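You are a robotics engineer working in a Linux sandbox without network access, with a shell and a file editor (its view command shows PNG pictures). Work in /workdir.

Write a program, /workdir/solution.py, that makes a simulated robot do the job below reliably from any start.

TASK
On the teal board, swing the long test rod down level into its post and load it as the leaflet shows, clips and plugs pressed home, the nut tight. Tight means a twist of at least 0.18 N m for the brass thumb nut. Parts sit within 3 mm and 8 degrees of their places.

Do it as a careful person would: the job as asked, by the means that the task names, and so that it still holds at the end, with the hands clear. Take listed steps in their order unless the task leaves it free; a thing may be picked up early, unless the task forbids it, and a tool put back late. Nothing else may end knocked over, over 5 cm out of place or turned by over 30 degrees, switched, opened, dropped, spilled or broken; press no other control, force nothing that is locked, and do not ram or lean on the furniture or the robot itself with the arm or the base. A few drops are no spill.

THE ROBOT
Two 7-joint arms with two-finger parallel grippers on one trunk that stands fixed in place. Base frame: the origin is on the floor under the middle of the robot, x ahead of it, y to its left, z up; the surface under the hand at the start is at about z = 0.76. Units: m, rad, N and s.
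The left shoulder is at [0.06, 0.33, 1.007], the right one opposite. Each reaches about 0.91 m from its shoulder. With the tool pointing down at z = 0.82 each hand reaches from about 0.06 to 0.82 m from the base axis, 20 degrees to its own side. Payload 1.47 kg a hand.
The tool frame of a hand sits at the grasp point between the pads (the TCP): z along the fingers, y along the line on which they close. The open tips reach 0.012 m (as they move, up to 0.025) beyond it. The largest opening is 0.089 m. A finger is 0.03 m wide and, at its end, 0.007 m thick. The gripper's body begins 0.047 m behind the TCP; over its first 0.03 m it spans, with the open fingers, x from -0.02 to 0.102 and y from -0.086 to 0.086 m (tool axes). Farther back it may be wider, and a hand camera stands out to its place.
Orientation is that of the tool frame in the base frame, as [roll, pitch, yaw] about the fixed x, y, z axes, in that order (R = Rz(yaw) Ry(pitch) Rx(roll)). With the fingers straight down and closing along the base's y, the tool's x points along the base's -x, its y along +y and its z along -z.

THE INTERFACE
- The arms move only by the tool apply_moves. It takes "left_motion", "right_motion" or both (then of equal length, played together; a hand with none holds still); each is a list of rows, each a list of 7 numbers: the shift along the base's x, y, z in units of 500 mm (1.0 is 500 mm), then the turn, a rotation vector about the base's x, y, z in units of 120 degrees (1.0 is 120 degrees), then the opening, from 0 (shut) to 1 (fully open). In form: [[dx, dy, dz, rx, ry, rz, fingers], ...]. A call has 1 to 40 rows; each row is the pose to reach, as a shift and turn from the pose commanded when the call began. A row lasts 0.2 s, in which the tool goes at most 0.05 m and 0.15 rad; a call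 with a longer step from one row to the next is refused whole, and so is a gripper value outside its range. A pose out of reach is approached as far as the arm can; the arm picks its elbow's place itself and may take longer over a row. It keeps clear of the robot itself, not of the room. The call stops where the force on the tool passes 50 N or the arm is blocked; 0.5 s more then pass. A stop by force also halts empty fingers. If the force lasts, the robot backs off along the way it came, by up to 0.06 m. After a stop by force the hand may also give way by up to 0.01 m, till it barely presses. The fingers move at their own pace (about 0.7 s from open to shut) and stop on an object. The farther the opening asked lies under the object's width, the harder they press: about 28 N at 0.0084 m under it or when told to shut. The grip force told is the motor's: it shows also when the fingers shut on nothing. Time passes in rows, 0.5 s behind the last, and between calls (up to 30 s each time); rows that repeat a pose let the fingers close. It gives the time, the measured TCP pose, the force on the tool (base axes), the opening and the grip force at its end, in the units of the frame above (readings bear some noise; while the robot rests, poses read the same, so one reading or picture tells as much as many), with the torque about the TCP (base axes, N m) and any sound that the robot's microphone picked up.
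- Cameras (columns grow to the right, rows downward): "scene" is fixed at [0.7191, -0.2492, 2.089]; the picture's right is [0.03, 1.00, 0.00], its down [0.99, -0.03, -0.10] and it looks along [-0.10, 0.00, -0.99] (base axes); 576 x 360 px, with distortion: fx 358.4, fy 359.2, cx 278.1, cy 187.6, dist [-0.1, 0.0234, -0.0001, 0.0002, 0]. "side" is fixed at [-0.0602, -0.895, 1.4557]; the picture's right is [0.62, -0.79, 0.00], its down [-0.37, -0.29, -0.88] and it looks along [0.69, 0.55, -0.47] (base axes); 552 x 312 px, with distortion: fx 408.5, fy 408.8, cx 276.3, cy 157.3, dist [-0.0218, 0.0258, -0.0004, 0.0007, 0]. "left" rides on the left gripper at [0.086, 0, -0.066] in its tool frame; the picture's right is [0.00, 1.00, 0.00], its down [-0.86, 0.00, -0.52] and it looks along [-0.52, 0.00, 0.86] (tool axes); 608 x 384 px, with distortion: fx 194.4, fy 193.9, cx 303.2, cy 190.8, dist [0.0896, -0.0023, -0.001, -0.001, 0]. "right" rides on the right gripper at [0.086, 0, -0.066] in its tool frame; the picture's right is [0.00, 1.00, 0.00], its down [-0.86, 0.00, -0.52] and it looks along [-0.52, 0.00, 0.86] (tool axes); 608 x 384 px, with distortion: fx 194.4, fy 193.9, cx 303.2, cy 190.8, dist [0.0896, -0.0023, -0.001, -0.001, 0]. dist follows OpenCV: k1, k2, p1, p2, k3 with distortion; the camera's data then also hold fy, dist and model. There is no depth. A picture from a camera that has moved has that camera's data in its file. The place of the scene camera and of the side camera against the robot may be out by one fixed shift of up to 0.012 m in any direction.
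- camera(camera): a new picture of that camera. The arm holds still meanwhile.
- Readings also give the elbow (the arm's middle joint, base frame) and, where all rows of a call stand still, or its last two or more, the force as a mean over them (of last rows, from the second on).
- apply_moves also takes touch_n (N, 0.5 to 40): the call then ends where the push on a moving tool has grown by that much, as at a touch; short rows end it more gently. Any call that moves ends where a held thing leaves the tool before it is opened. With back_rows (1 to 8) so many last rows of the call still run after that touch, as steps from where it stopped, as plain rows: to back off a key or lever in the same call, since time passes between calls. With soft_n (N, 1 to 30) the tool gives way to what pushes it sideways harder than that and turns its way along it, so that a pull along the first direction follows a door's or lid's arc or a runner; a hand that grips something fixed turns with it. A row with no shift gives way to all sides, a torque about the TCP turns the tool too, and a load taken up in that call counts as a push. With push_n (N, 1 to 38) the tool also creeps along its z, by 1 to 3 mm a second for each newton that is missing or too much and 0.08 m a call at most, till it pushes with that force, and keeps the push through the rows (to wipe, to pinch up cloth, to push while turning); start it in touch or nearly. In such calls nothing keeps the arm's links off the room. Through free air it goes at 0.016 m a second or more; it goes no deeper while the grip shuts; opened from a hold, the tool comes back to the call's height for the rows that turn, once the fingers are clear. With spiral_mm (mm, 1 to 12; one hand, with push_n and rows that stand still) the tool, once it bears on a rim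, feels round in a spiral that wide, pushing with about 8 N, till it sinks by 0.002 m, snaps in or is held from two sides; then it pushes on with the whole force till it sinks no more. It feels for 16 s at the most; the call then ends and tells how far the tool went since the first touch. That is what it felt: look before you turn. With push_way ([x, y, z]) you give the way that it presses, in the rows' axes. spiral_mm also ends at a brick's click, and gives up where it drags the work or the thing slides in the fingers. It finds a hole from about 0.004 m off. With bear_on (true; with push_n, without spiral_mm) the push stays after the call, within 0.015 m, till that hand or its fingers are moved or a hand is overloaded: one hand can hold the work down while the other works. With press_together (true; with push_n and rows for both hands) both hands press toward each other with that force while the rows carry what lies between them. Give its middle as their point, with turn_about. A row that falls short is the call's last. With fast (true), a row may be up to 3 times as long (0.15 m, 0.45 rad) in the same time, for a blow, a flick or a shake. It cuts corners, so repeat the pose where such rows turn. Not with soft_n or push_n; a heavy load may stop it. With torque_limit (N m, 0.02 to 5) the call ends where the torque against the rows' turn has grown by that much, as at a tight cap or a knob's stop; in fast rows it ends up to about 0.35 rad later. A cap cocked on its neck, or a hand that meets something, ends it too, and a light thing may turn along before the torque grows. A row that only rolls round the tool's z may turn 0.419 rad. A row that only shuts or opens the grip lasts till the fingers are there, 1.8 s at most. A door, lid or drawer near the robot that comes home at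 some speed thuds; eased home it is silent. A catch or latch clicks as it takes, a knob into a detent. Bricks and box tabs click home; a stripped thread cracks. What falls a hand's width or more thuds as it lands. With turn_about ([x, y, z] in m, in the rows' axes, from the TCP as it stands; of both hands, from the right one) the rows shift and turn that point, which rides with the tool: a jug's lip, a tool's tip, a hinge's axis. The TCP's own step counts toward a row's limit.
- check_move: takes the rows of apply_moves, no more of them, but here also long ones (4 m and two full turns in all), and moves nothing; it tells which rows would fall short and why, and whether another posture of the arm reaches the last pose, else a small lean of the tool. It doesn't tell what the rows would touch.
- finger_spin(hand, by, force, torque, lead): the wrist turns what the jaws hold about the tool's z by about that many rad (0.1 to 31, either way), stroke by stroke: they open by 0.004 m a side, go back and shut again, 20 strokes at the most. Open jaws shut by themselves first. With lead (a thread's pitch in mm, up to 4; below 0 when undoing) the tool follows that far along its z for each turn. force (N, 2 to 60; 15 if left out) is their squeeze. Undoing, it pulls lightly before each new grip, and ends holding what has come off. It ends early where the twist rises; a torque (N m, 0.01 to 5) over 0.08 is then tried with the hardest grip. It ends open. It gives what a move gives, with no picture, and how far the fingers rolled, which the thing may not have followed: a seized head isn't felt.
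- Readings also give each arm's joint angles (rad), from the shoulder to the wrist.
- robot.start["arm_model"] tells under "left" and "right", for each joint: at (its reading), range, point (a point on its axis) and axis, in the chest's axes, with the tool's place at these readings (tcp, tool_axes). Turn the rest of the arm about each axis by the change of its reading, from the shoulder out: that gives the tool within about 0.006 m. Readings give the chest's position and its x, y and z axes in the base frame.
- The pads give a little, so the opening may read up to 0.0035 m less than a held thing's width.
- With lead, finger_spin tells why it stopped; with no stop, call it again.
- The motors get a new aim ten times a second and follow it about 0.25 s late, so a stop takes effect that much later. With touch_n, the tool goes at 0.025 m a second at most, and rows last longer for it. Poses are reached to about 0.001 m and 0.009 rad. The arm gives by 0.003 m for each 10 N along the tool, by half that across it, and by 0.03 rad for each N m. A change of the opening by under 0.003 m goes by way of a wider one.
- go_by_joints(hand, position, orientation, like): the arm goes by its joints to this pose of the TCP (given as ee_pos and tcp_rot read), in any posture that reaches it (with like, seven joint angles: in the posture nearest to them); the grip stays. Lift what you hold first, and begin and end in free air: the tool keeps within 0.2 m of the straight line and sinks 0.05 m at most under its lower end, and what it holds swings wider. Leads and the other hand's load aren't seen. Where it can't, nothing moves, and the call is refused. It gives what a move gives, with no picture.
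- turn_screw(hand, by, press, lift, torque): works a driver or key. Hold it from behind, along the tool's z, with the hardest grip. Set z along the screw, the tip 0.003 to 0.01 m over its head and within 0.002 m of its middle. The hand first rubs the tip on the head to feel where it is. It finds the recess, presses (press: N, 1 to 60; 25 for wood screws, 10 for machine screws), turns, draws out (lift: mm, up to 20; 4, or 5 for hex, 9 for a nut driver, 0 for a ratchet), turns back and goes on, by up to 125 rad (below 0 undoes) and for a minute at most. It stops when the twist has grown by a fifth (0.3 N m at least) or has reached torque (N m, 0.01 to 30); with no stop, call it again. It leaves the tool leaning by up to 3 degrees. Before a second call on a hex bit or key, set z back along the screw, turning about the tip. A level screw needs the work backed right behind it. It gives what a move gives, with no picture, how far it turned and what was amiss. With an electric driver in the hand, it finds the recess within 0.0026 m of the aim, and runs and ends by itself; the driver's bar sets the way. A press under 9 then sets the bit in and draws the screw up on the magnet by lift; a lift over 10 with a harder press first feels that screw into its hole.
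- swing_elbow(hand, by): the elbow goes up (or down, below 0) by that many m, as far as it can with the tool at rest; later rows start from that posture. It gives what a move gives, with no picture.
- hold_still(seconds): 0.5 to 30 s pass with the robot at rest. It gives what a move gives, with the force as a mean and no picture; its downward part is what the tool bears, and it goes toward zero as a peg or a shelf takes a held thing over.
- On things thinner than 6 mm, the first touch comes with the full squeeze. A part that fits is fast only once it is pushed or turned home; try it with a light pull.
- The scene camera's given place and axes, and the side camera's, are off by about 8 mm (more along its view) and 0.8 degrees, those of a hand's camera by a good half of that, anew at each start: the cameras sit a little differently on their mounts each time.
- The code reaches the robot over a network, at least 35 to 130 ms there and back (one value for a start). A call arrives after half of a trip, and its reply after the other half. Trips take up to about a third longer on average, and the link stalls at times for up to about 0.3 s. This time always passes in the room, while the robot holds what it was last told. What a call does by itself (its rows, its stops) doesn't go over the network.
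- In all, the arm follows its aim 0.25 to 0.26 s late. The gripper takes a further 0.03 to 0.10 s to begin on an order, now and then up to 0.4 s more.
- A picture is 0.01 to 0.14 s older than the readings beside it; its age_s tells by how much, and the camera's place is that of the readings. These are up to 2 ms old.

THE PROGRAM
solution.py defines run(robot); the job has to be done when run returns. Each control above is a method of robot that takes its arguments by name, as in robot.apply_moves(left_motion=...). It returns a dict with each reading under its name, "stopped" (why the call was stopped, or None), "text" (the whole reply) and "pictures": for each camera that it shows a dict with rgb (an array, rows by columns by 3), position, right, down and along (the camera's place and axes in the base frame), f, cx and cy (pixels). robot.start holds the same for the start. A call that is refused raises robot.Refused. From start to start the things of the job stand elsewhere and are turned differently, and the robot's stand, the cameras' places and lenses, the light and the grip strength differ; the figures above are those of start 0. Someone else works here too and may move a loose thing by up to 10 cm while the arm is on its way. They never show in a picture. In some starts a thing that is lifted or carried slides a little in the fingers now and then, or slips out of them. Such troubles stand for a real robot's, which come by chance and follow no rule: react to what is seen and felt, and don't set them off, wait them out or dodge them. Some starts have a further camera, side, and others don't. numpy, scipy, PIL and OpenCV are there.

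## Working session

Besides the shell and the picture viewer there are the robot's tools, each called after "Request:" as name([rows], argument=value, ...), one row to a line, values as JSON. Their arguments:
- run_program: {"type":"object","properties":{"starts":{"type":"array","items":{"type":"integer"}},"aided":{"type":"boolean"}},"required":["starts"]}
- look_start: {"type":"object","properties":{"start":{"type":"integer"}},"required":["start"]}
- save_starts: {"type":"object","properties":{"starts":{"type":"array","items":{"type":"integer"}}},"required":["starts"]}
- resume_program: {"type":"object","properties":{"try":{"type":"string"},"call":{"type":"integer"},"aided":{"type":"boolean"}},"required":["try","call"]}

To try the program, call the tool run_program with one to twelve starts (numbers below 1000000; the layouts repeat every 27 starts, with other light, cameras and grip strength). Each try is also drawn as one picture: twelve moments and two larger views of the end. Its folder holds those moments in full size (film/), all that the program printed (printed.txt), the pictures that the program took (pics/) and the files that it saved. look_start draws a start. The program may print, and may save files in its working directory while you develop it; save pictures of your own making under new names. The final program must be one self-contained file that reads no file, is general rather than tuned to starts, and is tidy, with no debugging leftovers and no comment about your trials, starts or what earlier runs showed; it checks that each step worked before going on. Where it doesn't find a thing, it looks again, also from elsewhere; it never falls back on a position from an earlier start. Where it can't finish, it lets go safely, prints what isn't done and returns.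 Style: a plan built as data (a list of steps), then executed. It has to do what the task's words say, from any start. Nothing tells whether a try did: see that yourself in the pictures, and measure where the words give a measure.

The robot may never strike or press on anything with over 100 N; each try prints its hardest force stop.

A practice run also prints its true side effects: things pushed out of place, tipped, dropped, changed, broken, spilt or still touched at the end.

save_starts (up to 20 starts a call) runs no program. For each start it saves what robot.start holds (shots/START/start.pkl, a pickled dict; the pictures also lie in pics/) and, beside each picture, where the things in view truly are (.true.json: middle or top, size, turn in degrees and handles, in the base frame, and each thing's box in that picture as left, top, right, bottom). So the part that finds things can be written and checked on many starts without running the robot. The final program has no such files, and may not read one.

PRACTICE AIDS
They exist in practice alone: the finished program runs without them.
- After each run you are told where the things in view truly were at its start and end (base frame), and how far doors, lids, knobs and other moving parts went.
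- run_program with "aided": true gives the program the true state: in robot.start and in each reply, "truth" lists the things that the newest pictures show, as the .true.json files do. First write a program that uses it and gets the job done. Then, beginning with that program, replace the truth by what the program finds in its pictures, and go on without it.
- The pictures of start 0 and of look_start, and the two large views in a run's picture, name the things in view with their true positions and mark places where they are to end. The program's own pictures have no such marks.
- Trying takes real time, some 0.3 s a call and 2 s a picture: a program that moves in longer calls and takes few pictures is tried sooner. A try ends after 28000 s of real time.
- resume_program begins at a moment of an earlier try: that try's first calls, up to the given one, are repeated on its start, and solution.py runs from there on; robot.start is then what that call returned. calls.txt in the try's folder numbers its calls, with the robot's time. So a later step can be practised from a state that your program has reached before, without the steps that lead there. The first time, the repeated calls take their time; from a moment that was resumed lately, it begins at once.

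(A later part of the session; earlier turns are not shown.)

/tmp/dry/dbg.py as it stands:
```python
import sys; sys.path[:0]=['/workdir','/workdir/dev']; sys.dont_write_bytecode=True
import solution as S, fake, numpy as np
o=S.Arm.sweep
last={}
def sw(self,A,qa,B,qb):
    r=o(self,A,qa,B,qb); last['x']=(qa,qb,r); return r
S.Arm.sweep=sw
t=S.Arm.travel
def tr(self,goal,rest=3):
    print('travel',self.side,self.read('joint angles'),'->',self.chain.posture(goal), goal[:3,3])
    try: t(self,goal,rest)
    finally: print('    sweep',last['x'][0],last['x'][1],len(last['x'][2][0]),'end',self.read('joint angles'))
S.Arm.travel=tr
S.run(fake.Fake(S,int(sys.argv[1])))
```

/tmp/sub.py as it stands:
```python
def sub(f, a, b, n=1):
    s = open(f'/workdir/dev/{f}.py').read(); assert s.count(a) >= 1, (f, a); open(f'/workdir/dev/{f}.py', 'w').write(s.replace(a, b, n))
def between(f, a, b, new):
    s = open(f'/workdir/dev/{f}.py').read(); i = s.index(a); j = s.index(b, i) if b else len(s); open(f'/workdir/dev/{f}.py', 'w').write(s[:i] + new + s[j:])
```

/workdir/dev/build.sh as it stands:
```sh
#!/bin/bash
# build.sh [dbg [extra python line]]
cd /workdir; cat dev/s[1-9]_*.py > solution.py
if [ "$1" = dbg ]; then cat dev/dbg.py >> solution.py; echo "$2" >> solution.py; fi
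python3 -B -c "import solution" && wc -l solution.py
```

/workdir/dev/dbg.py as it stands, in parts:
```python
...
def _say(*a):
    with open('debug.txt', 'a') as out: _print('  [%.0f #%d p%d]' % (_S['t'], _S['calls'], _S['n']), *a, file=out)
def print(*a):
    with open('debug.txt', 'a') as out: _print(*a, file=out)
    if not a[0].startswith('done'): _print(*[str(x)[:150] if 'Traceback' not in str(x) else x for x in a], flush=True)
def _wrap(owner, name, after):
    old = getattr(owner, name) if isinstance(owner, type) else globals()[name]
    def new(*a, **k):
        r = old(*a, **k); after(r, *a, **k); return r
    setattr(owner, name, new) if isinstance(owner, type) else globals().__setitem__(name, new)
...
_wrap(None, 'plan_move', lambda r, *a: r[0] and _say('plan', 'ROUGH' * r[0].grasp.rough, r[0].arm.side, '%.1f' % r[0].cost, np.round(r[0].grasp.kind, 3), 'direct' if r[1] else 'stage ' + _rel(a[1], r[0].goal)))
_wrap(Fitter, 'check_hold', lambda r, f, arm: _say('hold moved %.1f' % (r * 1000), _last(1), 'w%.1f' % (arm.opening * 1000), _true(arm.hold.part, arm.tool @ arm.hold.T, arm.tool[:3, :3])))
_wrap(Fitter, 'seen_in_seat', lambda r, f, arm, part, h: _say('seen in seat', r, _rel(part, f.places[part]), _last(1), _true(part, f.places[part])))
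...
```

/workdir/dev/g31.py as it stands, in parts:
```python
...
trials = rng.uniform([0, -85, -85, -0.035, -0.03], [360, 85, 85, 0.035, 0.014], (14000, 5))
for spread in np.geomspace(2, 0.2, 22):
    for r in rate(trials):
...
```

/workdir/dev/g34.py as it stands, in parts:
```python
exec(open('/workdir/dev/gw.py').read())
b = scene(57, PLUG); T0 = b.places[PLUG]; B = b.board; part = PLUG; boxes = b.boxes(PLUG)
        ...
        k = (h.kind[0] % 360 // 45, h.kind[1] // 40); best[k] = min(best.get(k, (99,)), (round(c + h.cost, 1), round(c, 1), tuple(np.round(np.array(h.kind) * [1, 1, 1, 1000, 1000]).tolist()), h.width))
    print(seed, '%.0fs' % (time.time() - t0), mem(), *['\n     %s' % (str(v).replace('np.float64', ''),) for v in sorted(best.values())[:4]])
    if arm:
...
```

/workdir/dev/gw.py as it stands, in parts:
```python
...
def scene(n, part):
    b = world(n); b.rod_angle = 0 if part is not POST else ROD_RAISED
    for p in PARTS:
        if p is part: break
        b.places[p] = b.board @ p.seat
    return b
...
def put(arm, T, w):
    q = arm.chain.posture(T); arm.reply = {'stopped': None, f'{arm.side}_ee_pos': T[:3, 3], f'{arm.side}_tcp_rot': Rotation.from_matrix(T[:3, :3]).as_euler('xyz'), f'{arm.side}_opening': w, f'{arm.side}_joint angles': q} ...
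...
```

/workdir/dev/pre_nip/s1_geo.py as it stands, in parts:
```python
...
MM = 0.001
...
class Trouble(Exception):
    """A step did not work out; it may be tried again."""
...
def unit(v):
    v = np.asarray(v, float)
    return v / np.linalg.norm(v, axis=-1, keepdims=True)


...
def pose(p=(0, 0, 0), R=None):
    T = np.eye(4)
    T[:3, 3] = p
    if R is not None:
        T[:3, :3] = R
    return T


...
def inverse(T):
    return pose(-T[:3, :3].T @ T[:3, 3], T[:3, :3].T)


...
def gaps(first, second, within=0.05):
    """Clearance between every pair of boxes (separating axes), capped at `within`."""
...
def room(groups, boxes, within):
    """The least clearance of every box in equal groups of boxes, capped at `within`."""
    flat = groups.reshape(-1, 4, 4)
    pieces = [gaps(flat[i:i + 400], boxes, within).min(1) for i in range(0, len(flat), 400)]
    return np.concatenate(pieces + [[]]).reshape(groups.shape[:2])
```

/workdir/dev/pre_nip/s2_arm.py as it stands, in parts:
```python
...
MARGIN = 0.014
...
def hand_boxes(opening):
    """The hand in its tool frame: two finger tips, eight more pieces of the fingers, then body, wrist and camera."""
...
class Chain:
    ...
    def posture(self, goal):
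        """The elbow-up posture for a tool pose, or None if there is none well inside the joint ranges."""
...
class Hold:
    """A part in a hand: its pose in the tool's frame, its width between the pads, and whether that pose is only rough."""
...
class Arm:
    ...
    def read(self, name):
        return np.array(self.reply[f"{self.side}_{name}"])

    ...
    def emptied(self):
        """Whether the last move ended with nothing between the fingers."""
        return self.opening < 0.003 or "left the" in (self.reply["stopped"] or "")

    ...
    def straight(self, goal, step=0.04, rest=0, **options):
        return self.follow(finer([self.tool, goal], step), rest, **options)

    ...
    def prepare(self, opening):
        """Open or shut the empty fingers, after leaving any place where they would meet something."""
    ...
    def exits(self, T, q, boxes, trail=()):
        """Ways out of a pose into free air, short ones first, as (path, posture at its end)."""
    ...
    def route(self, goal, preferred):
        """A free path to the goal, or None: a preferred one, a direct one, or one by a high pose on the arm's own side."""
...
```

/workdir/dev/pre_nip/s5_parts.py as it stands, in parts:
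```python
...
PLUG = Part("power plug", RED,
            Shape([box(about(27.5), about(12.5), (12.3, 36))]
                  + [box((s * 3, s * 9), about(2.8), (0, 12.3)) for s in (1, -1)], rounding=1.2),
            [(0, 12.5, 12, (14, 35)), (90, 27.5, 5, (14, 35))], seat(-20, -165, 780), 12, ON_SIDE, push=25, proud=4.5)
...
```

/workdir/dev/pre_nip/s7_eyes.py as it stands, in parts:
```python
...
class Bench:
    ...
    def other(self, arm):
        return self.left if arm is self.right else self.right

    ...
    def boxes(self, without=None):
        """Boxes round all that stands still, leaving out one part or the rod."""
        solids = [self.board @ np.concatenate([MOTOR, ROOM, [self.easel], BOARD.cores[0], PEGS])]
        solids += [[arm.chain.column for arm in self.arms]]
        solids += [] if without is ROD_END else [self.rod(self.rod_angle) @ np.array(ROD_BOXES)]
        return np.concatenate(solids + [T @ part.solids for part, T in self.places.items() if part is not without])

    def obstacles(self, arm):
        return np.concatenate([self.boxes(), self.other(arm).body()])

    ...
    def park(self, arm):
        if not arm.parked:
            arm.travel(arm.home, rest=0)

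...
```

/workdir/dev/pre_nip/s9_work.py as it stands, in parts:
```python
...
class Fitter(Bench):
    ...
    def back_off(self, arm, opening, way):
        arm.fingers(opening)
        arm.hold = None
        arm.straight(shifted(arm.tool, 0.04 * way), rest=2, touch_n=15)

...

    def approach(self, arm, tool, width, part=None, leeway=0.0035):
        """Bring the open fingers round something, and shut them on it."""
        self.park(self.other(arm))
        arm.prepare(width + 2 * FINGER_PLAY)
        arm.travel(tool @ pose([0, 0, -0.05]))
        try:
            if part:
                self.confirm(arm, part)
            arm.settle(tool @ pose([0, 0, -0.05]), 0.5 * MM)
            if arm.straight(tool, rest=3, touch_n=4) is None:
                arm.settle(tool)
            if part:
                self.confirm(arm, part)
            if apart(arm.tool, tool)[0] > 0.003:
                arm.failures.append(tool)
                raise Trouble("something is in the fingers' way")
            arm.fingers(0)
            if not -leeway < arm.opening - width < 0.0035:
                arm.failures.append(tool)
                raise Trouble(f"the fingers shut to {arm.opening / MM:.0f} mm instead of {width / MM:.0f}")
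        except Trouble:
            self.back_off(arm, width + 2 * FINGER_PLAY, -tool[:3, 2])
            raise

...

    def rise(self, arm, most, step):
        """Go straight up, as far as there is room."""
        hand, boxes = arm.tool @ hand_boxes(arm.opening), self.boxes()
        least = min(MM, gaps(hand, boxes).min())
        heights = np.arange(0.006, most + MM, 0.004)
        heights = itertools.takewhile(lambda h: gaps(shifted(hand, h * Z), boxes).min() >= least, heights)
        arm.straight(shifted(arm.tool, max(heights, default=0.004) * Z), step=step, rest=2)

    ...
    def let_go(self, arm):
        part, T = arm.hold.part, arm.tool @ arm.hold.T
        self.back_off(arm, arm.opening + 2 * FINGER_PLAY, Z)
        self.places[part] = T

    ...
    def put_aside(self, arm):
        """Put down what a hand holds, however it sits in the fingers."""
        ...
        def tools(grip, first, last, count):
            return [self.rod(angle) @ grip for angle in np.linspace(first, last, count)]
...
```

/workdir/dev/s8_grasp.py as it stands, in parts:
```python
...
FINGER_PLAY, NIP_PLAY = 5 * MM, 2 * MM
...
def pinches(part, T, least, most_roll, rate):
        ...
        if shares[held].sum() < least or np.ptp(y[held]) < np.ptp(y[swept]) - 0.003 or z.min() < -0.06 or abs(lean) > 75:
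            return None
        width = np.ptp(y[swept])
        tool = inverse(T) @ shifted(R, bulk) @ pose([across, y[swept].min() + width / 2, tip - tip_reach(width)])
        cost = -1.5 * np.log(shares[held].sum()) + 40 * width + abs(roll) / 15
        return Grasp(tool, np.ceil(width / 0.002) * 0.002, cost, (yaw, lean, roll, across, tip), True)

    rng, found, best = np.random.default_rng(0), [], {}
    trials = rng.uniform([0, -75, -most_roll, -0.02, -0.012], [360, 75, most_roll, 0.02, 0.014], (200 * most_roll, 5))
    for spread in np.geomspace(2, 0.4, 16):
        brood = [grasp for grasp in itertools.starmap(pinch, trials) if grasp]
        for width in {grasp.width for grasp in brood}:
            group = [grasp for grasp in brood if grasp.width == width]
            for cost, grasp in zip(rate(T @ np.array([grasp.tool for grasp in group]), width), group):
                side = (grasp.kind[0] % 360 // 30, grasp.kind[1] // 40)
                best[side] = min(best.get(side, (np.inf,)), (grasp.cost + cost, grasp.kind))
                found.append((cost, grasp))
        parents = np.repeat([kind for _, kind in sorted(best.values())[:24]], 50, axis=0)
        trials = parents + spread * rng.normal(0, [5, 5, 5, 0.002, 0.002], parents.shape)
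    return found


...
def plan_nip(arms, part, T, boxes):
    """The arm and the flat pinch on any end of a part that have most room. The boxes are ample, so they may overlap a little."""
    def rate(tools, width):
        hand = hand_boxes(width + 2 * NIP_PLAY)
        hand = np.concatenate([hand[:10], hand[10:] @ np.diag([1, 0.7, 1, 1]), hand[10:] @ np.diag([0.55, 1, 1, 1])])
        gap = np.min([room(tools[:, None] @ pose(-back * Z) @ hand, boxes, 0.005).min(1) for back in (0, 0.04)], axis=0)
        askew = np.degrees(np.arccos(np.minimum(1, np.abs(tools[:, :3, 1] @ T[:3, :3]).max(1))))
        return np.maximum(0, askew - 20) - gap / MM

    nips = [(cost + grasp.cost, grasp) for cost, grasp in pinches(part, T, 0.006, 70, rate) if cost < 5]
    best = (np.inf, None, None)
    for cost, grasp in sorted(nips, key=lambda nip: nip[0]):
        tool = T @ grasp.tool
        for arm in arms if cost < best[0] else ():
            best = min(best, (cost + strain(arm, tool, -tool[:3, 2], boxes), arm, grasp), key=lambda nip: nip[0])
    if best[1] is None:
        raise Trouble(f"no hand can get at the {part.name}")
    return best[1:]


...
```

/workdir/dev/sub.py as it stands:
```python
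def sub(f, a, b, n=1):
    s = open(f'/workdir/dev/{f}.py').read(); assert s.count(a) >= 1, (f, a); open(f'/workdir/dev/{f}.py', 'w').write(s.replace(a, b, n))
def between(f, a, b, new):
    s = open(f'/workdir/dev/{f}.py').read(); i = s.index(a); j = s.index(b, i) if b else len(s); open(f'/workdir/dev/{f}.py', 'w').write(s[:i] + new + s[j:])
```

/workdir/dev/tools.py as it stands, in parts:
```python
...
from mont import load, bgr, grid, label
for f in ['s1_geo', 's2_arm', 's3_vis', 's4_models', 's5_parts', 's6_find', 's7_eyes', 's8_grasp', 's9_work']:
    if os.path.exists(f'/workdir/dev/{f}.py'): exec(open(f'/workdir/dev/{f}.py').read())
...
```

```bash
cd /workdir; python3 - <<'E'
exec(open('/workdir/dev/sub.py').read())
sub('s8_grasp','''        gap = np.min([room(tools[:, None] @ pose(-back * Z) @ hand, boxes, 0.005).min(1) for back in (0, 0.04)], axis=0)''',
'''        gap = np.min([room(tools[:, None] @ pose(-back * Z) @ hand, boxes, 0.003).min(1) for back in (0, 0.04, 0.08)], axis=0)''')
sub('s8_grasp','''        return np.maximum(0, askew - 20) - gap / MM
''','''        return np.maximum(0, askew - 20) - 2 * gap / MM
''')
sub('s8_grasp','0.006, 70, rate) if cost < 5]','0.006, 70, rate) if cost < 8]')
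E
(timeout 500 python3 dev/g34.py 1 2 5 7 > /tmp/o1 2>&1 &) ; timeout 500 python3 dev/g34.py 3 4 6 8 > /tmp/o2 2>&1; sleep 8; cat /tmp/o1 /tmp/o2 | cut -c1-230
```

```text
1 17s 226 
     ((12.9), (5.9), (343.0, -26.0, 51.0, 2.0, -7.0), (0.028)) 
     ((13.8), (2.4), (139.0, -30.0, 56.0, -13.0, -20.0), (0.006)) 
     ((14.6), (3.2), (335.0, 28.0, -59.0, 27.0, -13.0), (0.006)) 
     ((16.7), (8.5), (215.0, -25.0, -50.0, -18.0, -9.0), (0.016))
  -> left [342.63 -26.09  50.9    0.    -0.01] 0.028 cost 7.0 rate 5.9 z [ 0.03 -0.82 -0.57] x [-0.86  0.27 -0.44] [(0, 9, -3), (0, 22, -3), (2, 22, -3), (9, 5, -1), (9, 6, 0), (9, 8, 0), (10, 5, -3), (10, 11, -3), (14, 19, -4), (
2 16s 234 
     ((12.4), (1.0), (140.0, -30.0, 55.0, -15.0, -19.0), (0.006)) 
     ((12.8), (5.6), (346.0, -25.0, 51.0, -0.0, -8.0), (0.028)) 
     ((14.5), (3.5), (335.0, 28.0, -59.0, 26.0, -12.0), (0.006)) 
     ((18.9), (7.2), (326.0, 42.0, -63.0, 25.0, -14.0), (0.004))
  -> right [140.36 -30.4   55.27  -0.01  -0.02] 0.006 cost 11.4 rate 1.0 z [ 0.3   0.82 -0.49] x [ 0.66 -0.55 -0.51] [(9, 11, 0), (10, 11, -7), (14, 4, 0)]
5 14s 234 
     ((13.2), (1.8), (140.0, -32.0, 56.0, -17.0, -18.0), (0.006)) 
     ((14.3), (3.4), (334.0, 28.0, -58.0, 25.0, -13.0), (0.006)) 
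     ((14.8), (7.8), (341.0, -26.0, 51.0, 4.0, -7.0), (0.028)) 
     ((17.1), (5.1), (328.0, 41.0, -64.0, 26.0, -15.0), (0.004))
  -> right [140.14 -31.64  56.4   -0.02  -0.02] 0.006 cost 11.4 rate 1.8 z [ 0.31  0.83 -0.47] x [ 0.65 -0.55 -0.52] [(8, 2, -1), (8, 22, -1), (8, 23, -1), (10, 11, -5), (10, 22, -2), (14, 4, 0)]
7 12s 234 
     ((11.8), (4.5), (349.0, -24.0, 53.0, -2.0, -8.0), (0.028)) 
     ((15.1), (3.5), (334.0, 29.0, -59.0, 28.0, -13.0), (0.006)) 
     ((17.2), (7.6), (212.0, -27.0, -52.0, -24.0, -8.0), (0.014)) 
     ((17.3), (10.7), (140.0, 55.0, -34.0, -6.0, -10.0), (0.026000000000000002))
  -> left [349.13 -24.38  53.5   -0.    -0.01] 0.028 cost 7.3 rate 4.5 z [ 0.09 -0.84 -0.54] x [-0.89  0.17 -0.41] [(0, 9, -2), (0, 22, -2), (2, 12, -1), (2, 22, -2), (10, 5, -4), (10, 11, -2), (10, 22, -3), (14, 19, -3), (15, 23,
3 14s 226 
     ((13.3), (6.2), (345.0, -26.0, 52.0, 1.0, -8.0), (0.028)) 
     ((18.2), (10.5), (218.0, -23.0, -48.0, -14.0, -9.0), (0.016)) 
     ((20.2), (14.0), (142.0, 55.0, -33.0, -8.0, -9.0), (0.028)) 
     ((20.5), (9.1), (331.0, 27.0, -57.0, 15.0, -19.0), (0.008))
  -> left [345.49 -26.16  51.67   0.    -0.01] 0.028 cost 7.2 rate 6.2 z [ 0.07 -0.83 -0.56] x [-0.87  0.22 -0.44] [(0, 9, -2), (0, 22, -2), (2, 12, 0), (2, 22, -2), (9, 5, -1), (9, 6, 0), (10, 5, -5), (10, 11, -2), (10, 22, -1), 
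4 15s 234 
     ((13.0), (1.2), (334.0, 31.0, -59.0, 27.0, -14.0), (0.006)) 
     ((13.6), (6.9), (343.0, -26.0, 51.0, 2.0, -6.0), (0.028)) 
     ((13.7), (2.9), (138.0, -34.0, 53.0, -21.0, -15.0), (0.006)) 
     ((16.5), (7.6), (212.0, -28.0, -51.0, -24.0, -7.0), (0.014))
  -> left [343.3  -25.37  50.56   0.    -0.01] 0.028 cost 6.7 rate 6.9 z [ 0.04 -0.82 -0.57] x [-0.87  0.26 -0.43] [(0, 9, -2), (0, 22, -3), (2, 22, -3), (9, 5, -1), (9, 6, 0), (10, 5, -6), (10, 11, -3), (14, 17, -1), (14, 19, -4)
6 16s 234 
     ((15.0), (3.4), (334.0, 27.0, -57.0, 25.0, -15.0), (0.006)) 
     ((15.2), (8.4), (338.0, -27.0, 48.0, 4.0, -7.0), (0.028)) 
     ((17.7), (8.9), (212.0, -25.0, -50.0, -24.0, -7.0), (0.016)) 
     ((20.3), (8.8), (327.0, 41.0, -63.0, 24.0, -15.0), (0.004))
  -> right [333.96  27.41 -57.25   0.03  -0.01] 0.006 cost 11.6 rate 3.4 z [ 0.15  0.86 -0.48] x [-0.8   0.39  0.46] [(9, 22, -1), (10, 11, -5), (11, 11, -3), (14, 11, -5), (15, 0, -4), (15, 3, -3), (15, 5, -1), (15, 8, -2)]
8 13s 234 
     ((13.2), (1.7), (147.0, -35.0, 59.0, -26.0, -13.0), (0.006)) 
     ((14.5), (2.8), (333.0, 32.0, -58.0, 25.0, -14.0), (0.006)) 
     ((16.3), (10.1), (347.0, -25.0, 50.0, -4.0, -0.0), (0.038)) 
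     ((17.3), (5.5), (328.0, 41.0, -63.0, 26.0, -14.0), (0.006))
  -> right [146.84 -35.1   58.87  -0.03  -0.01] 0.006 cost 11.4 rate 1.7 z [ 0.22  0.88 -0.42] x [ 0.68 -0.45 -0.58] [(8, 2, -1), (8, 22, -1), (8, 23, -1), (10, 11, -8), (10, 22, -4), (11, 11, -4), (15, 9, -1)]
```

```bash
cd /workdir; python3 - <<'E'
exec(open('/workdir/dev/sub.py').read())
between('s8_grasp','def plan_nip','    nips = ','''def plan_nip(arms, part, T, boxes):
    """The arm and the flat pinch on any end of a part that have most room, where the hand has to go by feel.

    The boxes round the hand's body are ample, so their edges are cut away here, and they may overlap things a little.
    """
    def rate(tools, width):
        fingers, body = np.split(hand_boxes(width + 2 * NIP_PLAY), [10])
        hand = np.concatenate([fingers, body @ np.diag([1, 0.7, 1, 1]), body @ np.diag([0.55, 1, 1, 1])])
        gap = np.min([room(tools[:, None] @ pose(-back * Z) @ hand, boxes, 0.003) for back in (0, 0.04, 0.08)], axis=0) / MM
        askew = np.degrees(np.arccos(np.minimum(1, np.abs(tools[:, :3, 1] @ T[:3, :3]).max(1))))
        return np.maximum(0, askew - 20) + 4 * np.maximum(0, 1 - gap[:, :8].min(1)) - 2 * gap.min(1)

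''')
E
(timeout 500 python3 dev/g34.py 1 2 5 7 > /tmp/o1 2>&1 &) ; timeout 500 python3 dev/g34.py 3 4 6 8 > /tmp/o2 2>&1; sleep 8; cat /tmp/o1 /tmp/o2 | cut -c1-200
```

```text
1 16s 226 
     ((14.2), (2.5), (146.0, -36.0, 59.0, -26.0, -15.0), (0.006)) 
     ((20.3), (10.5), (210.0, -28.0, -52.0, -27.0, -7.0), (0.014)) 
     ((22.4), (11.5), (123.0, -39.0, 48.0, -11.0, -20.0), (0.008)) 
     ((22.6), (11.6), (143.0, -40.0, 59.0, -24.0, -14.0), (0.006))
  -> right [146.21 -35.97  58.99  -0.03  -0.01] 0.006 cost 11.7 rate 2.5 z [ 0.23  0.88 -0.42] x [ 0.67 -0.45 -0.59] [(8, 2, -1), (9, 11, -1), (10, 11, -9), (10, 22, -2), (11, 11, -6), (15, 9, 0)]
2 17s 231 
     ((13.1), (1.6), (146.0, -35.0, 60.0, -24.0, -15.0), (0.004)) 
     ((20.8), (10.2), (128.0, -33.0, 47.0, -10.0, -20.0), (0.006)) 
     ((20.9), (9.3), (143.0, -40.0, 58.0, -23.0, -16.0), (0.004)) 
     ((22.4), (12.3), (210.0, -29.0, -54.0, -27.0, -7.0), (0.014))
  -> right [146.33 -34.91  59.92  -0.02  -0.01] 0.004 cost 11.5 rate 1.6 z [ 0.24  0.88 -0.41] x [ 0.68 -0.45 -0.57] [(8, 2, -1), (8, 22, 0), (8, 23, 0), (9, 11, 0), (10, 11, -9), (10, 22, -4), (11, 1
5 15s 231 
     ((12.2), (1.0), (140.0, -32.0, 56.0, -16.0, -18.0), (0.006)) 
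     ((17.5), (6.4), (134.0, -36.0, 51.0, -18.0, -17.0), (0.006)) 
     ((20.4), (10.5), (208.0, -26.0, -53.0, -27.0, -6.0), (0.014)) 
     ((20.6), (9.1), (144.0, -40.0, 59.0, -25.0, -14.0), (0.006))
  -> right [140.06 -31.56  55.67  -0.02  -0.02] 0.006 cost 11.2 rate 1.0 z [ 0.3   0.82 -0.48] x [ 0.65 -0.55 -0.52] [(8, 2, 0), (8, 22, 0), (10, 11, -6), (10, 22, -1), (14, 4, 0)]
7 15s 231 
     ((15.5), (4.4), (144.0, -36.0, 57.0, -23.0, -14.0), (0.006)) 
     ((20.7), (10.7), (210.0, -28.0, -54.0, -28.0, -7.0), (0.014)) 
     ((21.1), (10.4), (139.0, -40.0, 55.0, -24.0, -13.0), (0.006)) 
     ((23.2), (12.3), (125.0, -39.0, 47.0, -12.0, -19.0), (0.008))
  -> right [143.64 -35.88  57.09  -0.02  -0.01] 0.006 cost 11.1 rate 4.4 z [ 0.24  0.86 -0.44] x [ 0.65 -0.48 -0.59] [(8, 2, -2), (8, 23, -1), (9, 11, -2), (10, 11, -9), (10, 22, -2), (11, 11, -5), (1
3 15s 226 
     ((14.0), (2.3), (335.0, 25.0, -58.0, 27.0, -14.0), (0.006)) 
     ((14.4), (3.0), (136.0, -32.0, 54.0, -14.0, -19.0), (0.006)) 
     ((15.7), (4.4), (135.0, -32.0, 54.0, -13.0, -19.0), (0.006)) 
     ((18.6), (6.9), (328.0, 40.0, -63.0, 27.0, -12.0), (0.006))
  -> right [136.03 -31.54  53.81  -0.01  -0.02] 0.006 cost 11.4 rate 3.0 z [ 0.34  0.8  -0.5 ] x [ 0.61 -0.59 -0.52] [(8, 2, -1), (9, 11, -1), (10, 11, -5), (14, 4, -2)]
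4 13s 231 
     ((13.1), (1.9), (147.0, -35.0, 60.0, -25.0, -14.0), (0.006)) 
     ((13.8), (2.3), (333.0, 32.0, -59.0, 25.0, -14.0), (0.006)) 
     ((17.1), (5.1), (328.0, 41.0, -63.0, 25.0, -15.0), (0.006)) 
     ((18.6), (8.6), (205.0, -25.0, -54.0, -28.0, -6.0), (0.014))
  -> right [146.84 -35.13  59.57  -0.03  -0.01] 0.006 cost 11.3 rate 1.9 z [ 0.23  0.88 -0.41] x [ 0.68 -0.45 -0.58] [(8, 2, -1), (8, 22, -1), (8, 23, -1), (10, 11, -8), (10, 22, -3), (11, 11, -5), (1
6 15s 231 
     ((14.9), (3.6), (143.0, -33.0, 56.0, -20.0, -16.0), (0.006)) 
     ((22.1), (10.7), (143.0, -41.0, 58.0, -25.0, -15.0), (0.006)) 
     ((23.2), (13.2), (213.0, -29.0, -52.0, -27.0, -7.0), (0.014)) 
     ((24.1), (13.7), (133.0, -37.0, 48.0, -19.0, -16.0), (0.006))
  -> right [142.52 -33.48  56.26  -0.02  -0.02] 0.006 cost 11.3 rate 3.6 z [ 0.26  0.85 -0.46] x [ 0.66 -0.51 -0.55] [(8, 2, -2), (8, 22, 0), (8, 23, -1), (9, 11, -2), (10, 11, -9), (10, 22, -2), (11,
8 15s 231 
     ((13.4), (1.7), (147.0, -35.0, 59.0, -26.0, -15.0), (0.006)) 
     ((16.3), (5.4), (135.0, -36.0, 49.0, -20.0, -16.0), (0.006)) 
     ((22.3), (11.8), (140.0, -40.0, 55.0, -23.0, -12.0), (0.008)) 
     ((25.1), (17.7), (346.0, -26.0, 51.0, -2.0, -8.0), (0.028))
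  -> right [147.18 -34.9   58.79  -0.03  -0.01] 0.006 cost 11.7 rate 1.7 z [ 0.21  0.88 -0.43] x [ 0.69 -0.44 -0.57] [(8, 22, -1), (10, 11, -8), (10, 22, -3), (11, 11, -5), (15, 9, 0)]
```

```bash
cd /workdir; python3 - <<'E'
exec(open('/workdir/dev/sub.py').read())
sub('s8_grasp','side = (grasp.kind[0] % 360 // 30, grasp.kind[1] // 40)','side = (grasp.kind[0] % 360 // 30, grasp.kind[1] // 40, round(grasp.kind[2] / 70))')
sub('s2_arm','return self.opening < 0.003 or','return self.opening < 0.0015 or')
sub('s9_work','''    def approach(self, arm, tool, width, part=None, leeway=0.0035):
        """Bring the open fingers round something, and shut them on it."""
        self.park(self.other(arm))
        arm.prepare(width + 2 * FINGER_PLAY)
''','''    def approach(self, arm, tool, width, part=None, leeway=0.0035, play=FINGER_PLAY):
        """Bring the open fingers round something, and shut them on it."""
        self.park(self.other(arm))
        arm.prepare(width + 2 * play)
''')
sub('s9_work','self.back_off(arm, width + 2 * FINGER_PLAY, -tool[:3, 2])','self.back_off(arm, width + 2 * play, -tool[:3, 2])')
sub('s9_work','''    def rise(self, arm, most, step):''','''    def draw_out(self, part):
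        """Nip an end of a part that lies too cramped for any grip, draw it straight out, and put it down in the open."""
        arm, nip = plan_nip(self.arms, part, self.places[part], self.boxes(part))
        tool = self.places[part] @ nip.tool
        self.approach(arm, tool, nip.width, part, nip.width - 0.0015, NIP_PLAY)
        del self.places[part]
        arm.hold = Hold(part, inverse(nip.tool), arm.opening, True)
        arm.straight(tool @ pose(-0.06 * Z), step=0.005, rest=2, touch_n=10)
        self.put_aside(arm)

    def rise(self, arm, most, step):''')
sub('s9_work','''                raise Trouble(f"no hand can get at the {part.name}")
''','''                self.draw_out(part)
                continue
''')
sub('s9_work','''        part, T = arm.hold.part, arm.tool @ arm.hold.T
        self.back_off(arm, arm.opening + 2 * FINGER_PLAY, Z)
''','''        """Open the fingers, and take them up along their pads."""
        part, T, closing = arm.hold.part, arm.tool @ arm.hold.T, arm.tool[:3, 1]
        self.back_off(arm, arm.opening + 2 * FINGER_PLAY, unit(Z - closing[2] * closing))
''')
s = open('/workdir/dev/dbg.py').read()
s = s.replace("_wrap(Fitter, 'check_hold'", "_wrap(None, 'plan_nip', lambda r, *a: _say('nip', r[0].side, np.round(r[1].kind, 3), r[1].width))\n_wrap(Fitter, 'approach', lambda r, f, arm, *a: _say('approached w%.1f' % (arm.opening * 1000), arm.read('wrist_force')))\n_wrap(Fitter, 'check_hold'", 1)
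open('/workdir/dev/dbg.py', 'w').write(s)
E
grep -h "w[0-2]\.[0-9] " runs/030_*/debug.txt | grep -o "w[0-2]\.[0-9]" | sort | uniq -c
dev/build.sh dbg "RESUME = {'layout': 3, 'log': '/workdir/runs/034_start246/log.pk', 'picture': 19, 'steps': [10, 11]}
TRIES = 3"
```

```text
     19 w0.0
      3 w0.1
      3 w0.2
2253 solution.py
```

Request:
resume_program(try="034_start246", call=82, aided=true)

```text
start 246: the program ran to its end; ended at 326 s after 22 calls; force stops 0; side effects: none; picture: runs/037_start246/film.png
truly, at the start (base frame, m): large test weight middle [0.451, 0.316, 0.778], turned -99.0 degrees; medium test weight middle [0.292, 0.244, 0.772], turned 30.0 degrees; small test weight middle [0.335, 0.333, 0.777], turned -71.0 degrees; forked rest post middle [0.475, -0.24, 0.814], turned -90.0 degrees; weight saddle middle [0.319, 0.037, 0.807], turned 128.0 degrees; brass thumb nut middle [0.334, -0.319, 0.772], turned 179.0 degrees; clip-on bubble level middle [0.287, -0.213, 0.774], turned 90.0 degrees; power link plug middle [0.587, -0.12, 0.779], turned 124.0 degrees; long test rod middle [0.465, -0.03, 0.977], turned to 54.8 degrees (shut 0.0, open 55.0); torque stand middle [0.48, 0.02, 0.882], turned -90.0 degrees; torque test kit board middle [0.445, 0.02, 0.775], turned -90.0 degrees; red motor switch middle [0.638, -0.211, 0.878], turned to 12.0 degrees (shut -12.0, open 12.0); red battery lead middle [0.693, -0.05, 0.88]; black switch box middle [0.638, -0.21, 0.865], turned -90.0 degrees; red crocodile clip middle [0.759, -0.078, 0.963], turned -85.0 degrees; torque test leaflet middle [0.732, 0.321, 0.893], turned -94.0 degrees
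truly, at the end (base frame, m): large test weight middle [0.451, 0.316, 0.778], turned -99.0 degrees; medium test weight middle [0.292, 0.244, 0.772], turned 30.0 degrees; small test weight middle [0.335, 0.333, 0.777], turned -71.0 degrees; forked rest post middle [0.465, 0.095, 0.82], turned -90.0 degrees; weight saddle middle [0.319, 0.037, 0.807], turned 128.0 degrees; brass thumb nut middle [0.334, -0.319, 0.772], turned 179.0 degrees; clip-on bubble level middle [0.287, -0.213, 0.774], turned 90.0 degrees; power link plug middle [0.587, -0.12, 0.779], turned 124.0 degrees
truly, parts that move: long test rod turns from 0 (shut) to 55 (open) degrees: 54.8 at the start, 54.7 to 54.8 on the way, 54.7 at the end; red motor switch turns from -12 (shut) to 12 (open) degrees: 12 at the start, 12 to 12 on the way, 12 at the end
trouble (press the power plug into its socket): no free way for the right hand
trouble (press the power plug into its socket): no hand can get at the power plug
trouble (press the power plug into its socket): no free way for the right hand
NOT DONE: press the power plug into its socket
```

```bash
cd /workdir; cut -c1-230 $(ls -d runs/*_start246 | tail -1)/debug.txt
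```

```text
  [219 #88 p2] inspect power plug [ 141. -139.  778.] tilt 115 -> [ 141. -139.  779.] tilt 118 0.78,0.71 TRUE-est [ 0.6 -0.  -0. ] tilt -2
  [219 #88 p2] nip right [139.73 -32.88  56.52  -0.02  -0.02] 0.004
trouble (press the power plug into its socket): no free way for the right hand
  [267 #96 p4] inspect power plug [ 141. -139.  779.] tilt 118 -> [ 141. -139.  778.] tilt 117 0.79,0.71 TRUE-est [ 0.7 -0.   0.7] tilt -1
trouble (press the power plug into its socket): no hand can get at the power plug
  [305 #102 p6] inspect power plug [ 141. -139.  778.] tilt 117 -> [ 141. -139.  779.] tilt 118 0.78,0.71 TRUE-est [ 0.6 -0.1  0.4] tilt -2
  [305 #102 p6] nip right [150.21 -34.99  60.54  -0.03  -0.01] 0.006
trouble (press the power plug into its socket): no free way for the right hand
NOT DONE: press the power plug into its socket
done: take the hands clear
```

```bash
cd /workdir; python3 - <<'E'
exec(open('/workdir/dev/sub.py').read())
sub('s8_grasp','''        gap = np.min([room(tools[:, None] @ pose(-back * Z) @ hand, boxes, 0.003) for back in (0, 0.04, 0.08)], axis=0) / MM
''','''        gap = np.min([room(tools[:, None] @ pose(-back * Z) @ hand, boxes, 0.003 + wanted) - wanted
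                      for back, wanted in ((0, 0), (0.04, 0.003), (0.08, 0.008))], axis=0) / MM
''')
sub('s8_grasp','[0, -75, -most_roll, -0.02, -0.012], [360, 75, most_roll, 0.02, 0.014], (200 * most_roll, 5))','[0, -75, -most_roll, -0.03, -0.02], [360, 75, most_roll, 0.03, 0.014], (500 * most_roll, 5))')
sub('s8_grasp','''side = (grasp.kind[0] % 360 // 30, grasp.kind[1] // 40, round(grasp.kind[2] / 70))''','''side = (grasp.kind[0] % 360 // 30, grasp.kind[1] // 40, round(grasp.kind[2] / 70), width < 0.011)''')
sub('s8_grasp','np.geomspace(2, 0.4, 16)','np.geomspace(2, 0.2, 22)')
sub('s8_grasp','sorted(best.values())[:24]], 50,','sorted(best.values())[:32]], 45,')
E
sed -i 's/sorted(best.values())\[:4\]/sorted(best.values())[:2]/' dev/g34.py
(timeout 550 python3 dev/g34.py 1 2 5 7 9 11 > /tmp/o1 2>&1 &) ; timeout 550 python3 dev/g34.py 3 4 6 8 10 12 > /tmp/o2 2>&1; sleep 8; cat /tmp/o1 /tmp/o2 | cut -c1-200
```

```text
1 24s 228 
     ((15.1), (3.2), (149.0, -36.0, 62.0, -28.0, -13.0), (0.006)) 
     ((15.5), (3.7), (330.0, 37.0, -63.0, 27.0, -14.0), (0.004))
  -> right [149.33 -36.49  61.52  -0.03  -0.01] 0.006 cost 11.8 rate 3.2 z [ 0.2   0.9  -0.38] x [ 0.69 -0.41 -0.59] [(8, 2, -2), (8, 22, -1), (8, 23, -1), (9, 11, -1), (10, 11, -10), (10, 22, -5), (1
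2 19s 246 
     ((12.5), (0.9), (335.0, 27.0, -58.0, 26.0, -15.0), (0.006)) 
     ((14.0), (2.1), (146.0, -36.0, 61.0, -25.0, -16.0), (0.004))
  -> right [334.56  27.43 -58.37   0.03  -0.01] 0.006 cost 11.7 rate 0.9 z [ 0.15  0.87 -0.47] x [-0.8   0.38  0.46] [(9, 22, 0), (10, 11, -4), (11, 11, -2), (14, 11, -4), (15, 0, -2), (15, 3, -1)]
5 21s 246 
     ((13.0), (1.5), (334.0, 29.0, -58.0, 26.0, -14.0), (0.006)) 
     ((14.2), (2.6), (146.0, -36.0, 60.0, -25.0, -15.0), (0.006))
  -> right [333.97  29.21 -58.44   0.03  -0.01] 0.006 cost 11.5 rate 1.5 z [ 0.14  0.88 -0.46] x [-0.78  0.38  0.49] [(9, 22, -1), (10, 11, -5), (11, 11, -4), (14, 11, -3), (15, 0, -1), (15, 3, -3)]
7 21s 246 
     ((13.6), (1.9), (335.0, 29.0, -59.0, 28.0, -13.0), (0.006)) 
     ((15.2), (3.3), (149.0, -37.0, 61.0, -28.0, -13.0), (0.006))
  -> right [334.72  29.48 -58.87   0.03  -0.01] 0.006 cost 11.7 rate 1.9 z [ 0.14  0.88 -0.45] x [-0.79  0.37  0.49] [(9, 22, -1), (10, 11, -5), (11, 11, -5), (14, 11, -3), (15, 0, -1), (15, 3, -2)]
9 21s 246 
     ((14.2), (2.5), (334.0, 29.0, -58.0, 27.0, -14.0), (0.006)) 
     ((15.3), (3.7), (142.0, -36.0, 57.0, -21.0, -16.0), (0.006))
  -> right [334.18  29.23 -58.17   0.03  -0.01] 0.006 cost 11.7 rate 2.5 z [ 0.14  0.88 -0.46] x [-0.79  0.38  0.49] [(9, 22, -1), (10, 11, -5), (11, 11, -4), (14, 11, -3), (15, 0, -1), (15, 3, -3)]
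11 25s 246 
     ((13.7), (1.9), (335.0, 31.0, -60.0, 27.0, -14.0), (0.006)) 
     ((15.1), (3.7), (148.0, -37.0, 61.0, -25.0, -14.0), (0.006))
  -> right [334.58  31.01 -59.63   0.03  -0.01] 0.006 cost 11.7 rate 1.9 z [ 0.14  0.89 -0.43] x [-0.77  0.37  0.52] [(8, 11, 0), (9, 22, -1), (10, 11, -6), (11, 11, -7), (14, 11, -2), (15, 3, -3)]
3 23s 228 
     ((12.6), (0.9), (334.0, 29.0, -58.0, 27.0, -14.0), (0.006)) 
     ((13.3), (1.9), (137.0, -32.0, 54.0, -14.0, -19.0), (0.006))
  -> right [136.89 -31.61  54.36  -0.01  -0.02] 0.006 cost 11.4 rate 1.9 z [ 0.33  0.8  -0.5 ] x [ 0.62 -0.58 -0.52] [(9, 11, -1), (10, 11, -6), (14, 4, -1)]
4 19s 246 
     ((13.3), (1.8), (334.0, 30.0, -59.0, 26.0, -14.0), (0.006)) 
     ((14.1), (2.5), (145.0, -37.0, 60.0, -24.0, -15.0), (0.006))
  -> right [145.46 -36.91  59.51  -0.02  -0.01] 0.006 cost 11.6 rate 2.5 z [ 0.24  0.88 -0.41] x [ 0.66 -0.45 -0.6 ] [(8, 2, -1), (8, 22, 0), (8, 23, 0), (9, 11, -1), (10, 11, -8), (10, 22, -4), (11, 
6 20s 246 
     ((14.6), (3.0), (334.0, 27.0, -58.0, 26.0, -15.0), (0.006)) 
     ((16.7), (5.2), (143.0, -35.0, 58.0, -21.0, -16.0), (0.006))
  -> right [334.11  27.48 -58.02   0.03  -0.01] 0.006 cost 11.6 rate 3.0 z [ 0.15  0.87 -0.47] x [-0.8   0.39  0.46] [(9, 22, -1), (10, 11, -5), (11, 11, -3), (14, 11, -4), (15, 0, -3), (15, 3, -2), (
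8 21s 246 
     ((13.4), (2.0), (334.0, 31.0, -58.0, 27.0, -13.0), (0.006)) 
     ((15.7), (4.1), (150.0, -37.0, 60.0, -28.0, -11.0), (0.006))
  -> right [333.64  30.95 -57.72   0.03  -0.01] 0.006 cost 11.4 rate 2.0 z [ 0.13  0.88 -0.46] x [-0.77  0.38  0.51] [(9, 22, -1), (10, 11, -6), (11, 11, -7), (14, 11, -2), (15, 0, -1), (15, 3, -4)]
10 20s 246 
     ((14.0), (2.8), (334.0, 30.0, -58.0, 26.0, -13.0), (0.006)) 
     ((15.8), (4.6), (135.0, -34.0, 52.0, -15.0, -18.0), (0.006))
  -> right [334.13  29.95 -58.34   0.03  -0.01] 0.006 cost 11.2 rate 2.8 z [ 0.14  0.88 -0.45] x [-0.78  0.38  0.5 ] [(9, 22, -1), (10, 11, -6), (11, 11, -6), (14, 11, -3), (15, 0, -1), (15, 3, -4)]
12 25s 247 
     ((14.7), (3.1), (334.0, 30.0, -59.0, 26.0, -14.0), (0.006)) 
     ((15.0), (3.4), (147.0, -37.0, 61.0, -25.0, -15.0), (0.006))
  -> right [147.05 -36.76  60.66  -0.03  -0.01] 0.006 cost 11.5 rate 3.5 z [ 0.23  0.89 -0.39] x [ 0.67 -0.44 -0.6 ] [(8, 2, -2), (8, 22, -1), (8, 23, -2), (9, 11, -2), (10, 11, -9), (10, 22, -5), (11
```

```bash
cd /workdir; cat > dev/g35.py <<'E'
exec(open('/workdir/dev/gw.py').read())
b = scene(57, PLUG); T = b.places[PLUG]; B = b.board; part = PLUG; boxes = b.boxes(PLUG)
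old = pinches
def pinches(*a):
    r = old(*a); globals()['R'] = r; return r
plan_nip(b.arms, part, T, boxes)
best = {}
for c, h in R:
    k = (h.kind[0] % 360 // 90, h.kind[1] // 90); best[k] = min(best.get(k, (99, 0)), (c + h.cost, h), key=lambda e: e[0])
for c, h in sorted(best.values(), key=lambda e: e[0])[:2]:
    print(np.round(h.kind, 2), c); M = T @ h.tool
    for back in np.arange(0, .2, .02):
        G = gaps(M @ pose(-back * Z) @ hand_boxes(h.width + .004), boxes); print('  %.2f %.1f' % (back, G.min() * 1000), np.unravel_index(G.argmin(), G.shape))
    arm = b.right; put(arm, arm.home, h.width + .004)
    for back in (.05, .07):
        S = M @ pose(-back * Z); print(back, len(arm.exits(S, arm.chain.posture(S), b.obstacles(arm))), arm.route(S, None) is not None)
E
timeout 500 python3 dev/g35.py | sed 's/np.int64//g'
```

```text
[333.92  30.62 -59.18   0.03  -0.01] 13.589179047289731
  0.00 -5.3 ((11), (11))
  0.02 -1.1 ((14), (11))
  0.04 0.7 ((14), (11))
  0.06 3.6 ((14), (11))
  0.08 6.4 ((14), (11))
  0.10 13.7 ((14), (11))
  0.12 21.5 ((14), (11))
  0.14 29.4 ((14), (11))
  0.16 30.3 ((14), (15))
  0.18 30.3 ((14), (15))
0.05 7 True
0.07 15 True
[147.01 -36.43  60.73  -0.02  -0.01] 15.224912540983501
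  0.00 -9.1 ((10), (11))
  0.02 -4.5 ((10), (11))
  0.04 0.1 ((10), (11))
  0.06 7.7 ((15), (22))
  0.08 6.0 ((15), (11))
  0.10 3.8 ((15), (11))
  0.12 1.6 ((15), (11))
  0.14 0.0 ((15), (11))
  0.16 4.6 ((15), (11))
  0.18 9.3 ((15), (11))
0.05 0 False
0.07 5 True
```

```bash
cd /workdir; python3 - <<'E'
exec(open('/workdir/dev/sub.py').read())
sub('s8_grasp','((0, 0), (0.04, 0.003), (0.08, 0.008))','((0, 0), (0.04, 0.002), (0.08, 0.006), (0.12, MARGIN))')
E
dev/build.sh dbg "RESUME = {'layout': 3, 'log': '/workdir/runs/034_start246/log.pk', 'picture': 19, 'steps': [10, 11]}
TRIES = 3"
```

```text
2254 solution.py
```

Request:
resume_program(try="034_start246", call=82, aided=true)

```text
start 246: the program ran to its end; ended at 599 s after 150 calls; force stops 0; side effects: none; picture: runs/038_start246/film.png
truly, at the start (base frame, m): large test weight middle [0.451, 0.316, 0.778], turned -99.0 degrees; medium test weight middle [0.292, 0.244, 0.772], turned 30.0 degrees; small test weight middle [0.335, 0.333, 0.777], turned -71.0 degrees; forked rest post middle [0.475, -0.24, 0.814], turned -90.0 degrees; weight saddle middle [0.319, 0.037, 0.807], turned 128.0 degrees; brass thumb nut middle [0.334, -0.319, 0.772], turned 179.0 degrees; clip-on bubble level middle [0.287, -0.213, 0.774], turned 90.0 degrees; power link plug middle [0.587, -0.12, 0.779], turned 124.0 degrees; long test rod middle [0.465, -0.03, 0.977], turned to 54.8 degrees (shut 0.0, open 55.0); torque stand middle [0.48, 0.02, 0.882], turned -90.0 degrees; torque test kit board middle [0.445, 0.02, 0.775], turned -90.0 degrees; red motor switch middle [0.638, -0.211, 0.878], turned to 12.0 degrees (shut -12.0, open 12.0); red battery lead middle [0.693, -0.05, 0.88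]; black switch box middle [0.638, -0.21, 0.865], turned -90.0 degrees; red crocodile clip middle [0.759, -0.078, 0.963], turned -85.0 degrees; torque test leaflet middle [0.732, 0.321, 0.893], turned -94.0 degrees
truly, at the end (base frame, m): large test weight middle [0.451, 0.316, 0.778], turned -99.0 degrees; medium test weight middle [0.292, 0.244, 0.772], turned 30.0 degrees; small test weight middle [0.335, 0.333, 0.777], turned -71.0 degrees; forked rest post middle [0.465, 0.095, 0.82], turned -90.0 degrees; weight saddle middle [0.319, 0.037, 0.807], turned 128.0 degrees; brass thumb nut middle [0.334, -0.319, 0.772], turned 179.0 degrees; clip-on bubble level middle [0.287, -0.213, 0.774], turned 90.0 degrees; power link plug middle [0.425, -0.145, 0.799], turned 91.0 degrees
truly, parts that move: long test rod turns from 0 (shut) to 55 (open) degrees: 54.8 at the start, 54.3 to 54.8 on the way, 54.3 at the end; red motor switch turns from -12 (shut) to 12 (open) degrees: 12 at the start, 12 to 12 on the way, 12 at the end
trouble (press the power plug into its socket): no free way for the right hand
```

```bash
cd /workdir; cut -c1-230 $(ls -d runs/*_start246 | tail -1)/debug.txt
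```

```text
  [218 #88 p2] inspect power plug [ 141. -139.  778.] tilt 115 -> [ 141. -140.  779.] tilt 117 0.80,0.75 TRUE-est [0.7 0.1 0.2] tilt -1
  [218 #88 p2] nip right [139.23 -33.95  55.7   -0.02  -0.02] 0.006
  [261 #93 p3] confirm 0.87
  [276 #103 p4] confirm 0.71
  [278 #104 p4] approached w3.4 [0.1 0.2 1.1]
  [282 #106 p4] route None
trouble (press the power plug into its socket): no free way for the right hand
  [282 #106 p4] route None
  [284 #107 p4] right {'touch_n': 3} F [-0.4 -0.3  0.6] w2.7 [ 123. -189.  794.] tilt 117 | stopped in row 4 (right hand): the force on the tool changed by as much as was asked; the commanded pose now lies on the row's line, as fa
  [305 #116 p6] inspect power plug [ 123. -189.  789.] tilt 117 -> [ 116. -189.  784.] tilt 98 0.80,0.72 TRUE-est [0.3 0.3 1. ] tilt +3
  [305 #116 p6] plan ROUGH right 9.8 [230.88  59.37  10.28   0.01  -0.01] stage [-88.  40. 783.] tilt 98
  [331 #120 p7] confirm 0.76
  [340 #126 p8] confirm 0.83
  [342 #127 p8] approached w29.3 [ 0.1 -0.6 -0.4]
  [344 #128 p8] hold moved 0.0 0.83 w29.3 TRUE-est [-11.2   1.6   6.7] tilt +3
  [344 #128 p8] NO LOW ROUTE
  [344 #128 p8] route 95 rows, risk max 0.20
  [386 #141 p8] swing right by 43 got 0 [-1.58 -1.43  2.02  0.8   0.37  2.1   2.33] [-1.58 -1.43  2.02  0.8   0.37  2.1   2.33] moved 0.1 dt 2.1 True None time: 388.1
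  [394 #145 p8] hold moved 0.0 0.83 w29.3 TRUE-est [  83.4 -202.8  215. ] tilt +3
  [401 #150 p8] right {'touch_n': 3} F [-0.2  0.3 -0.5] w29.3 [-89.  40. 783.] tilt 98 | stopped in row 7 (right hand): the force on the tool changed by as much as was asked; the commanded pose now lies on the row's line, as far a
  [434 #159 p10] inspect power plug [-89.  40. 783.] tilt 98 -> [-88.  40. 778.] tilt 90 0.95,0.92 TRUE-est [-0.9  0.4  0.1] tilt -0
  [434 #159 p10] plan  left 4.9 [90. 90. -9.  2.] stage [-88.  40. 778.] tilt 90
  [449 #161 p10] swing right by 134 got 105 [-2.28  1.42  2.57  2.39 -0.65  2.04 -1.15] [-3.04  1.03  2.74  2.45 -0.34  1.67 -1.72] moved 1.2 dt 1.5 False None time: 450.5
  [457 #164 p11] confirm 1.10
  [466 #170 p12] confirm 1.17
  [467 #171 p12] approached w27.9 [-0.6 -0.6 -0.7]
  [469 #173 p13] hold moved 1.7 0.98 w27.9 TRUE-est [0.4 0.1 1.4] tilt -0
  [469 #173 p13] route 33 rows, risk max 0.06
  [485 #182 p14] hold moved 0.2 1.07 w27.9 TRUE-est [-0.6 -0.2  1.1] tilt +0
  [493 #187 p14] left {'touch_n': 3} F [ 0.  -0.2 -0.3] w27.9 [-87.  41. 779.] tilt 90 | stopped in row 5 (left hand): the force on the tool changed by as much as was asked; the commanded pose now lies on the row's line, as far al
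  [508 #194 p16] inspect power plug [-87.  41. 779.] tilt 90 -> [-87.  40. 780.] tilt 93 0.86,0.91 TRUE-est [-0.1  0.4 -1.6] tilt -3
  [508 #194 p16] plan  left 6.6 [90. 75.  0.  0.] direct
  [523 #198 p17] confirm 1.07
  [528 #201 p18] confirm 1.27
  [530 #202 p18] approached w28.4 [ 0.  -0.5  0.5]
  [532 #204 p19] hold moved 0.6 0.82 w28.4 TRUE-est [0.3 0.3 1.1] tilt -3
  [532 #204 p19] route 52 rows, risk max 0.11
  [548 #211 p19] swing left by 41 got 36 [ 0.56  0.86  0.86  2.02 -2.03  1.68  2.48] [ 0.99  0.66  0.35  2.   -1.8   1.38  2.57] moved 2.4 dt 1.3 True None time: 549.8
  [555 #216 p20] hold moved 0.1 0.77 w28.4 TRUE-est [1.5 0.5 0.7] tilt +3
  [559 #218 p20] left {'touch_n': 3} F [0.4 0.8 0.7] w28.4 seat+[ 0.41 -0.16 11.44] a0.2 | stopped in row 4 (left hand): the force on the tool changed by as much as was asked; the commanded pose now lies on the row's line, as far 
  [565 #219 p20] left {'push_n': 12, 'spiral_mm': 4} F [0.9 0.1 2. ] w28.4 seat+[-2.68  0.63  5.07] a2.4 | the left tool went since the first touch: [-0.0038, 0.001, -0.0068] / stopped in row 3 (left hand): it sank and bears again
  [569 #222 p21] seen in seat True seat+[-0.36 -0.23  2.  ] a0.0 1.09 TRUE-est [-0.6  0.8  4. ] tilt +4
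  [580 #226 p21] swing left by 28 got 22 [ 0.26  0.67  0.88  1.7  -0.74  1.03 -1.75] [ 0.59  0.52  0.43  1.72 -0.41  0.91 -1.93] moved 0.3 dt 1.3 False None time: 581.8
  [584 #227 p21] left {'touch_n': 4} F [-0.2  0.7 -0.3] w0.0 [ -23.19 -165.83  846.3 ] | stopped in row 6 (left hand): the force on the tool changed by as much as was asked; the commanded pose now lies on the row's line, as far al
  [588 #228 p21] left {'push_n': 25} F [-5.5  6.2 23.9] w0.0 [ -22.09 -168.73  841.9 ] | heard: snap
  [589 #230 p22] seen in seat True seat+[0.54 0.09 0.  ] a0.0 1.09 TRUE-est [-0.5  0.5  1. ] tilt +1
done: press the power plug into its socket
  [597 #232 p22] swing left by 40 got 36 [ 0.21 -1.07 -0.45  2.45 -0.39  1.71 -1.64] [-0.34 -0.92 -0.17  2.47 -0.14  1.59 -2.01] moved 1.3 dt 1.4 False None time: 598.5
done: take the hands clear
```

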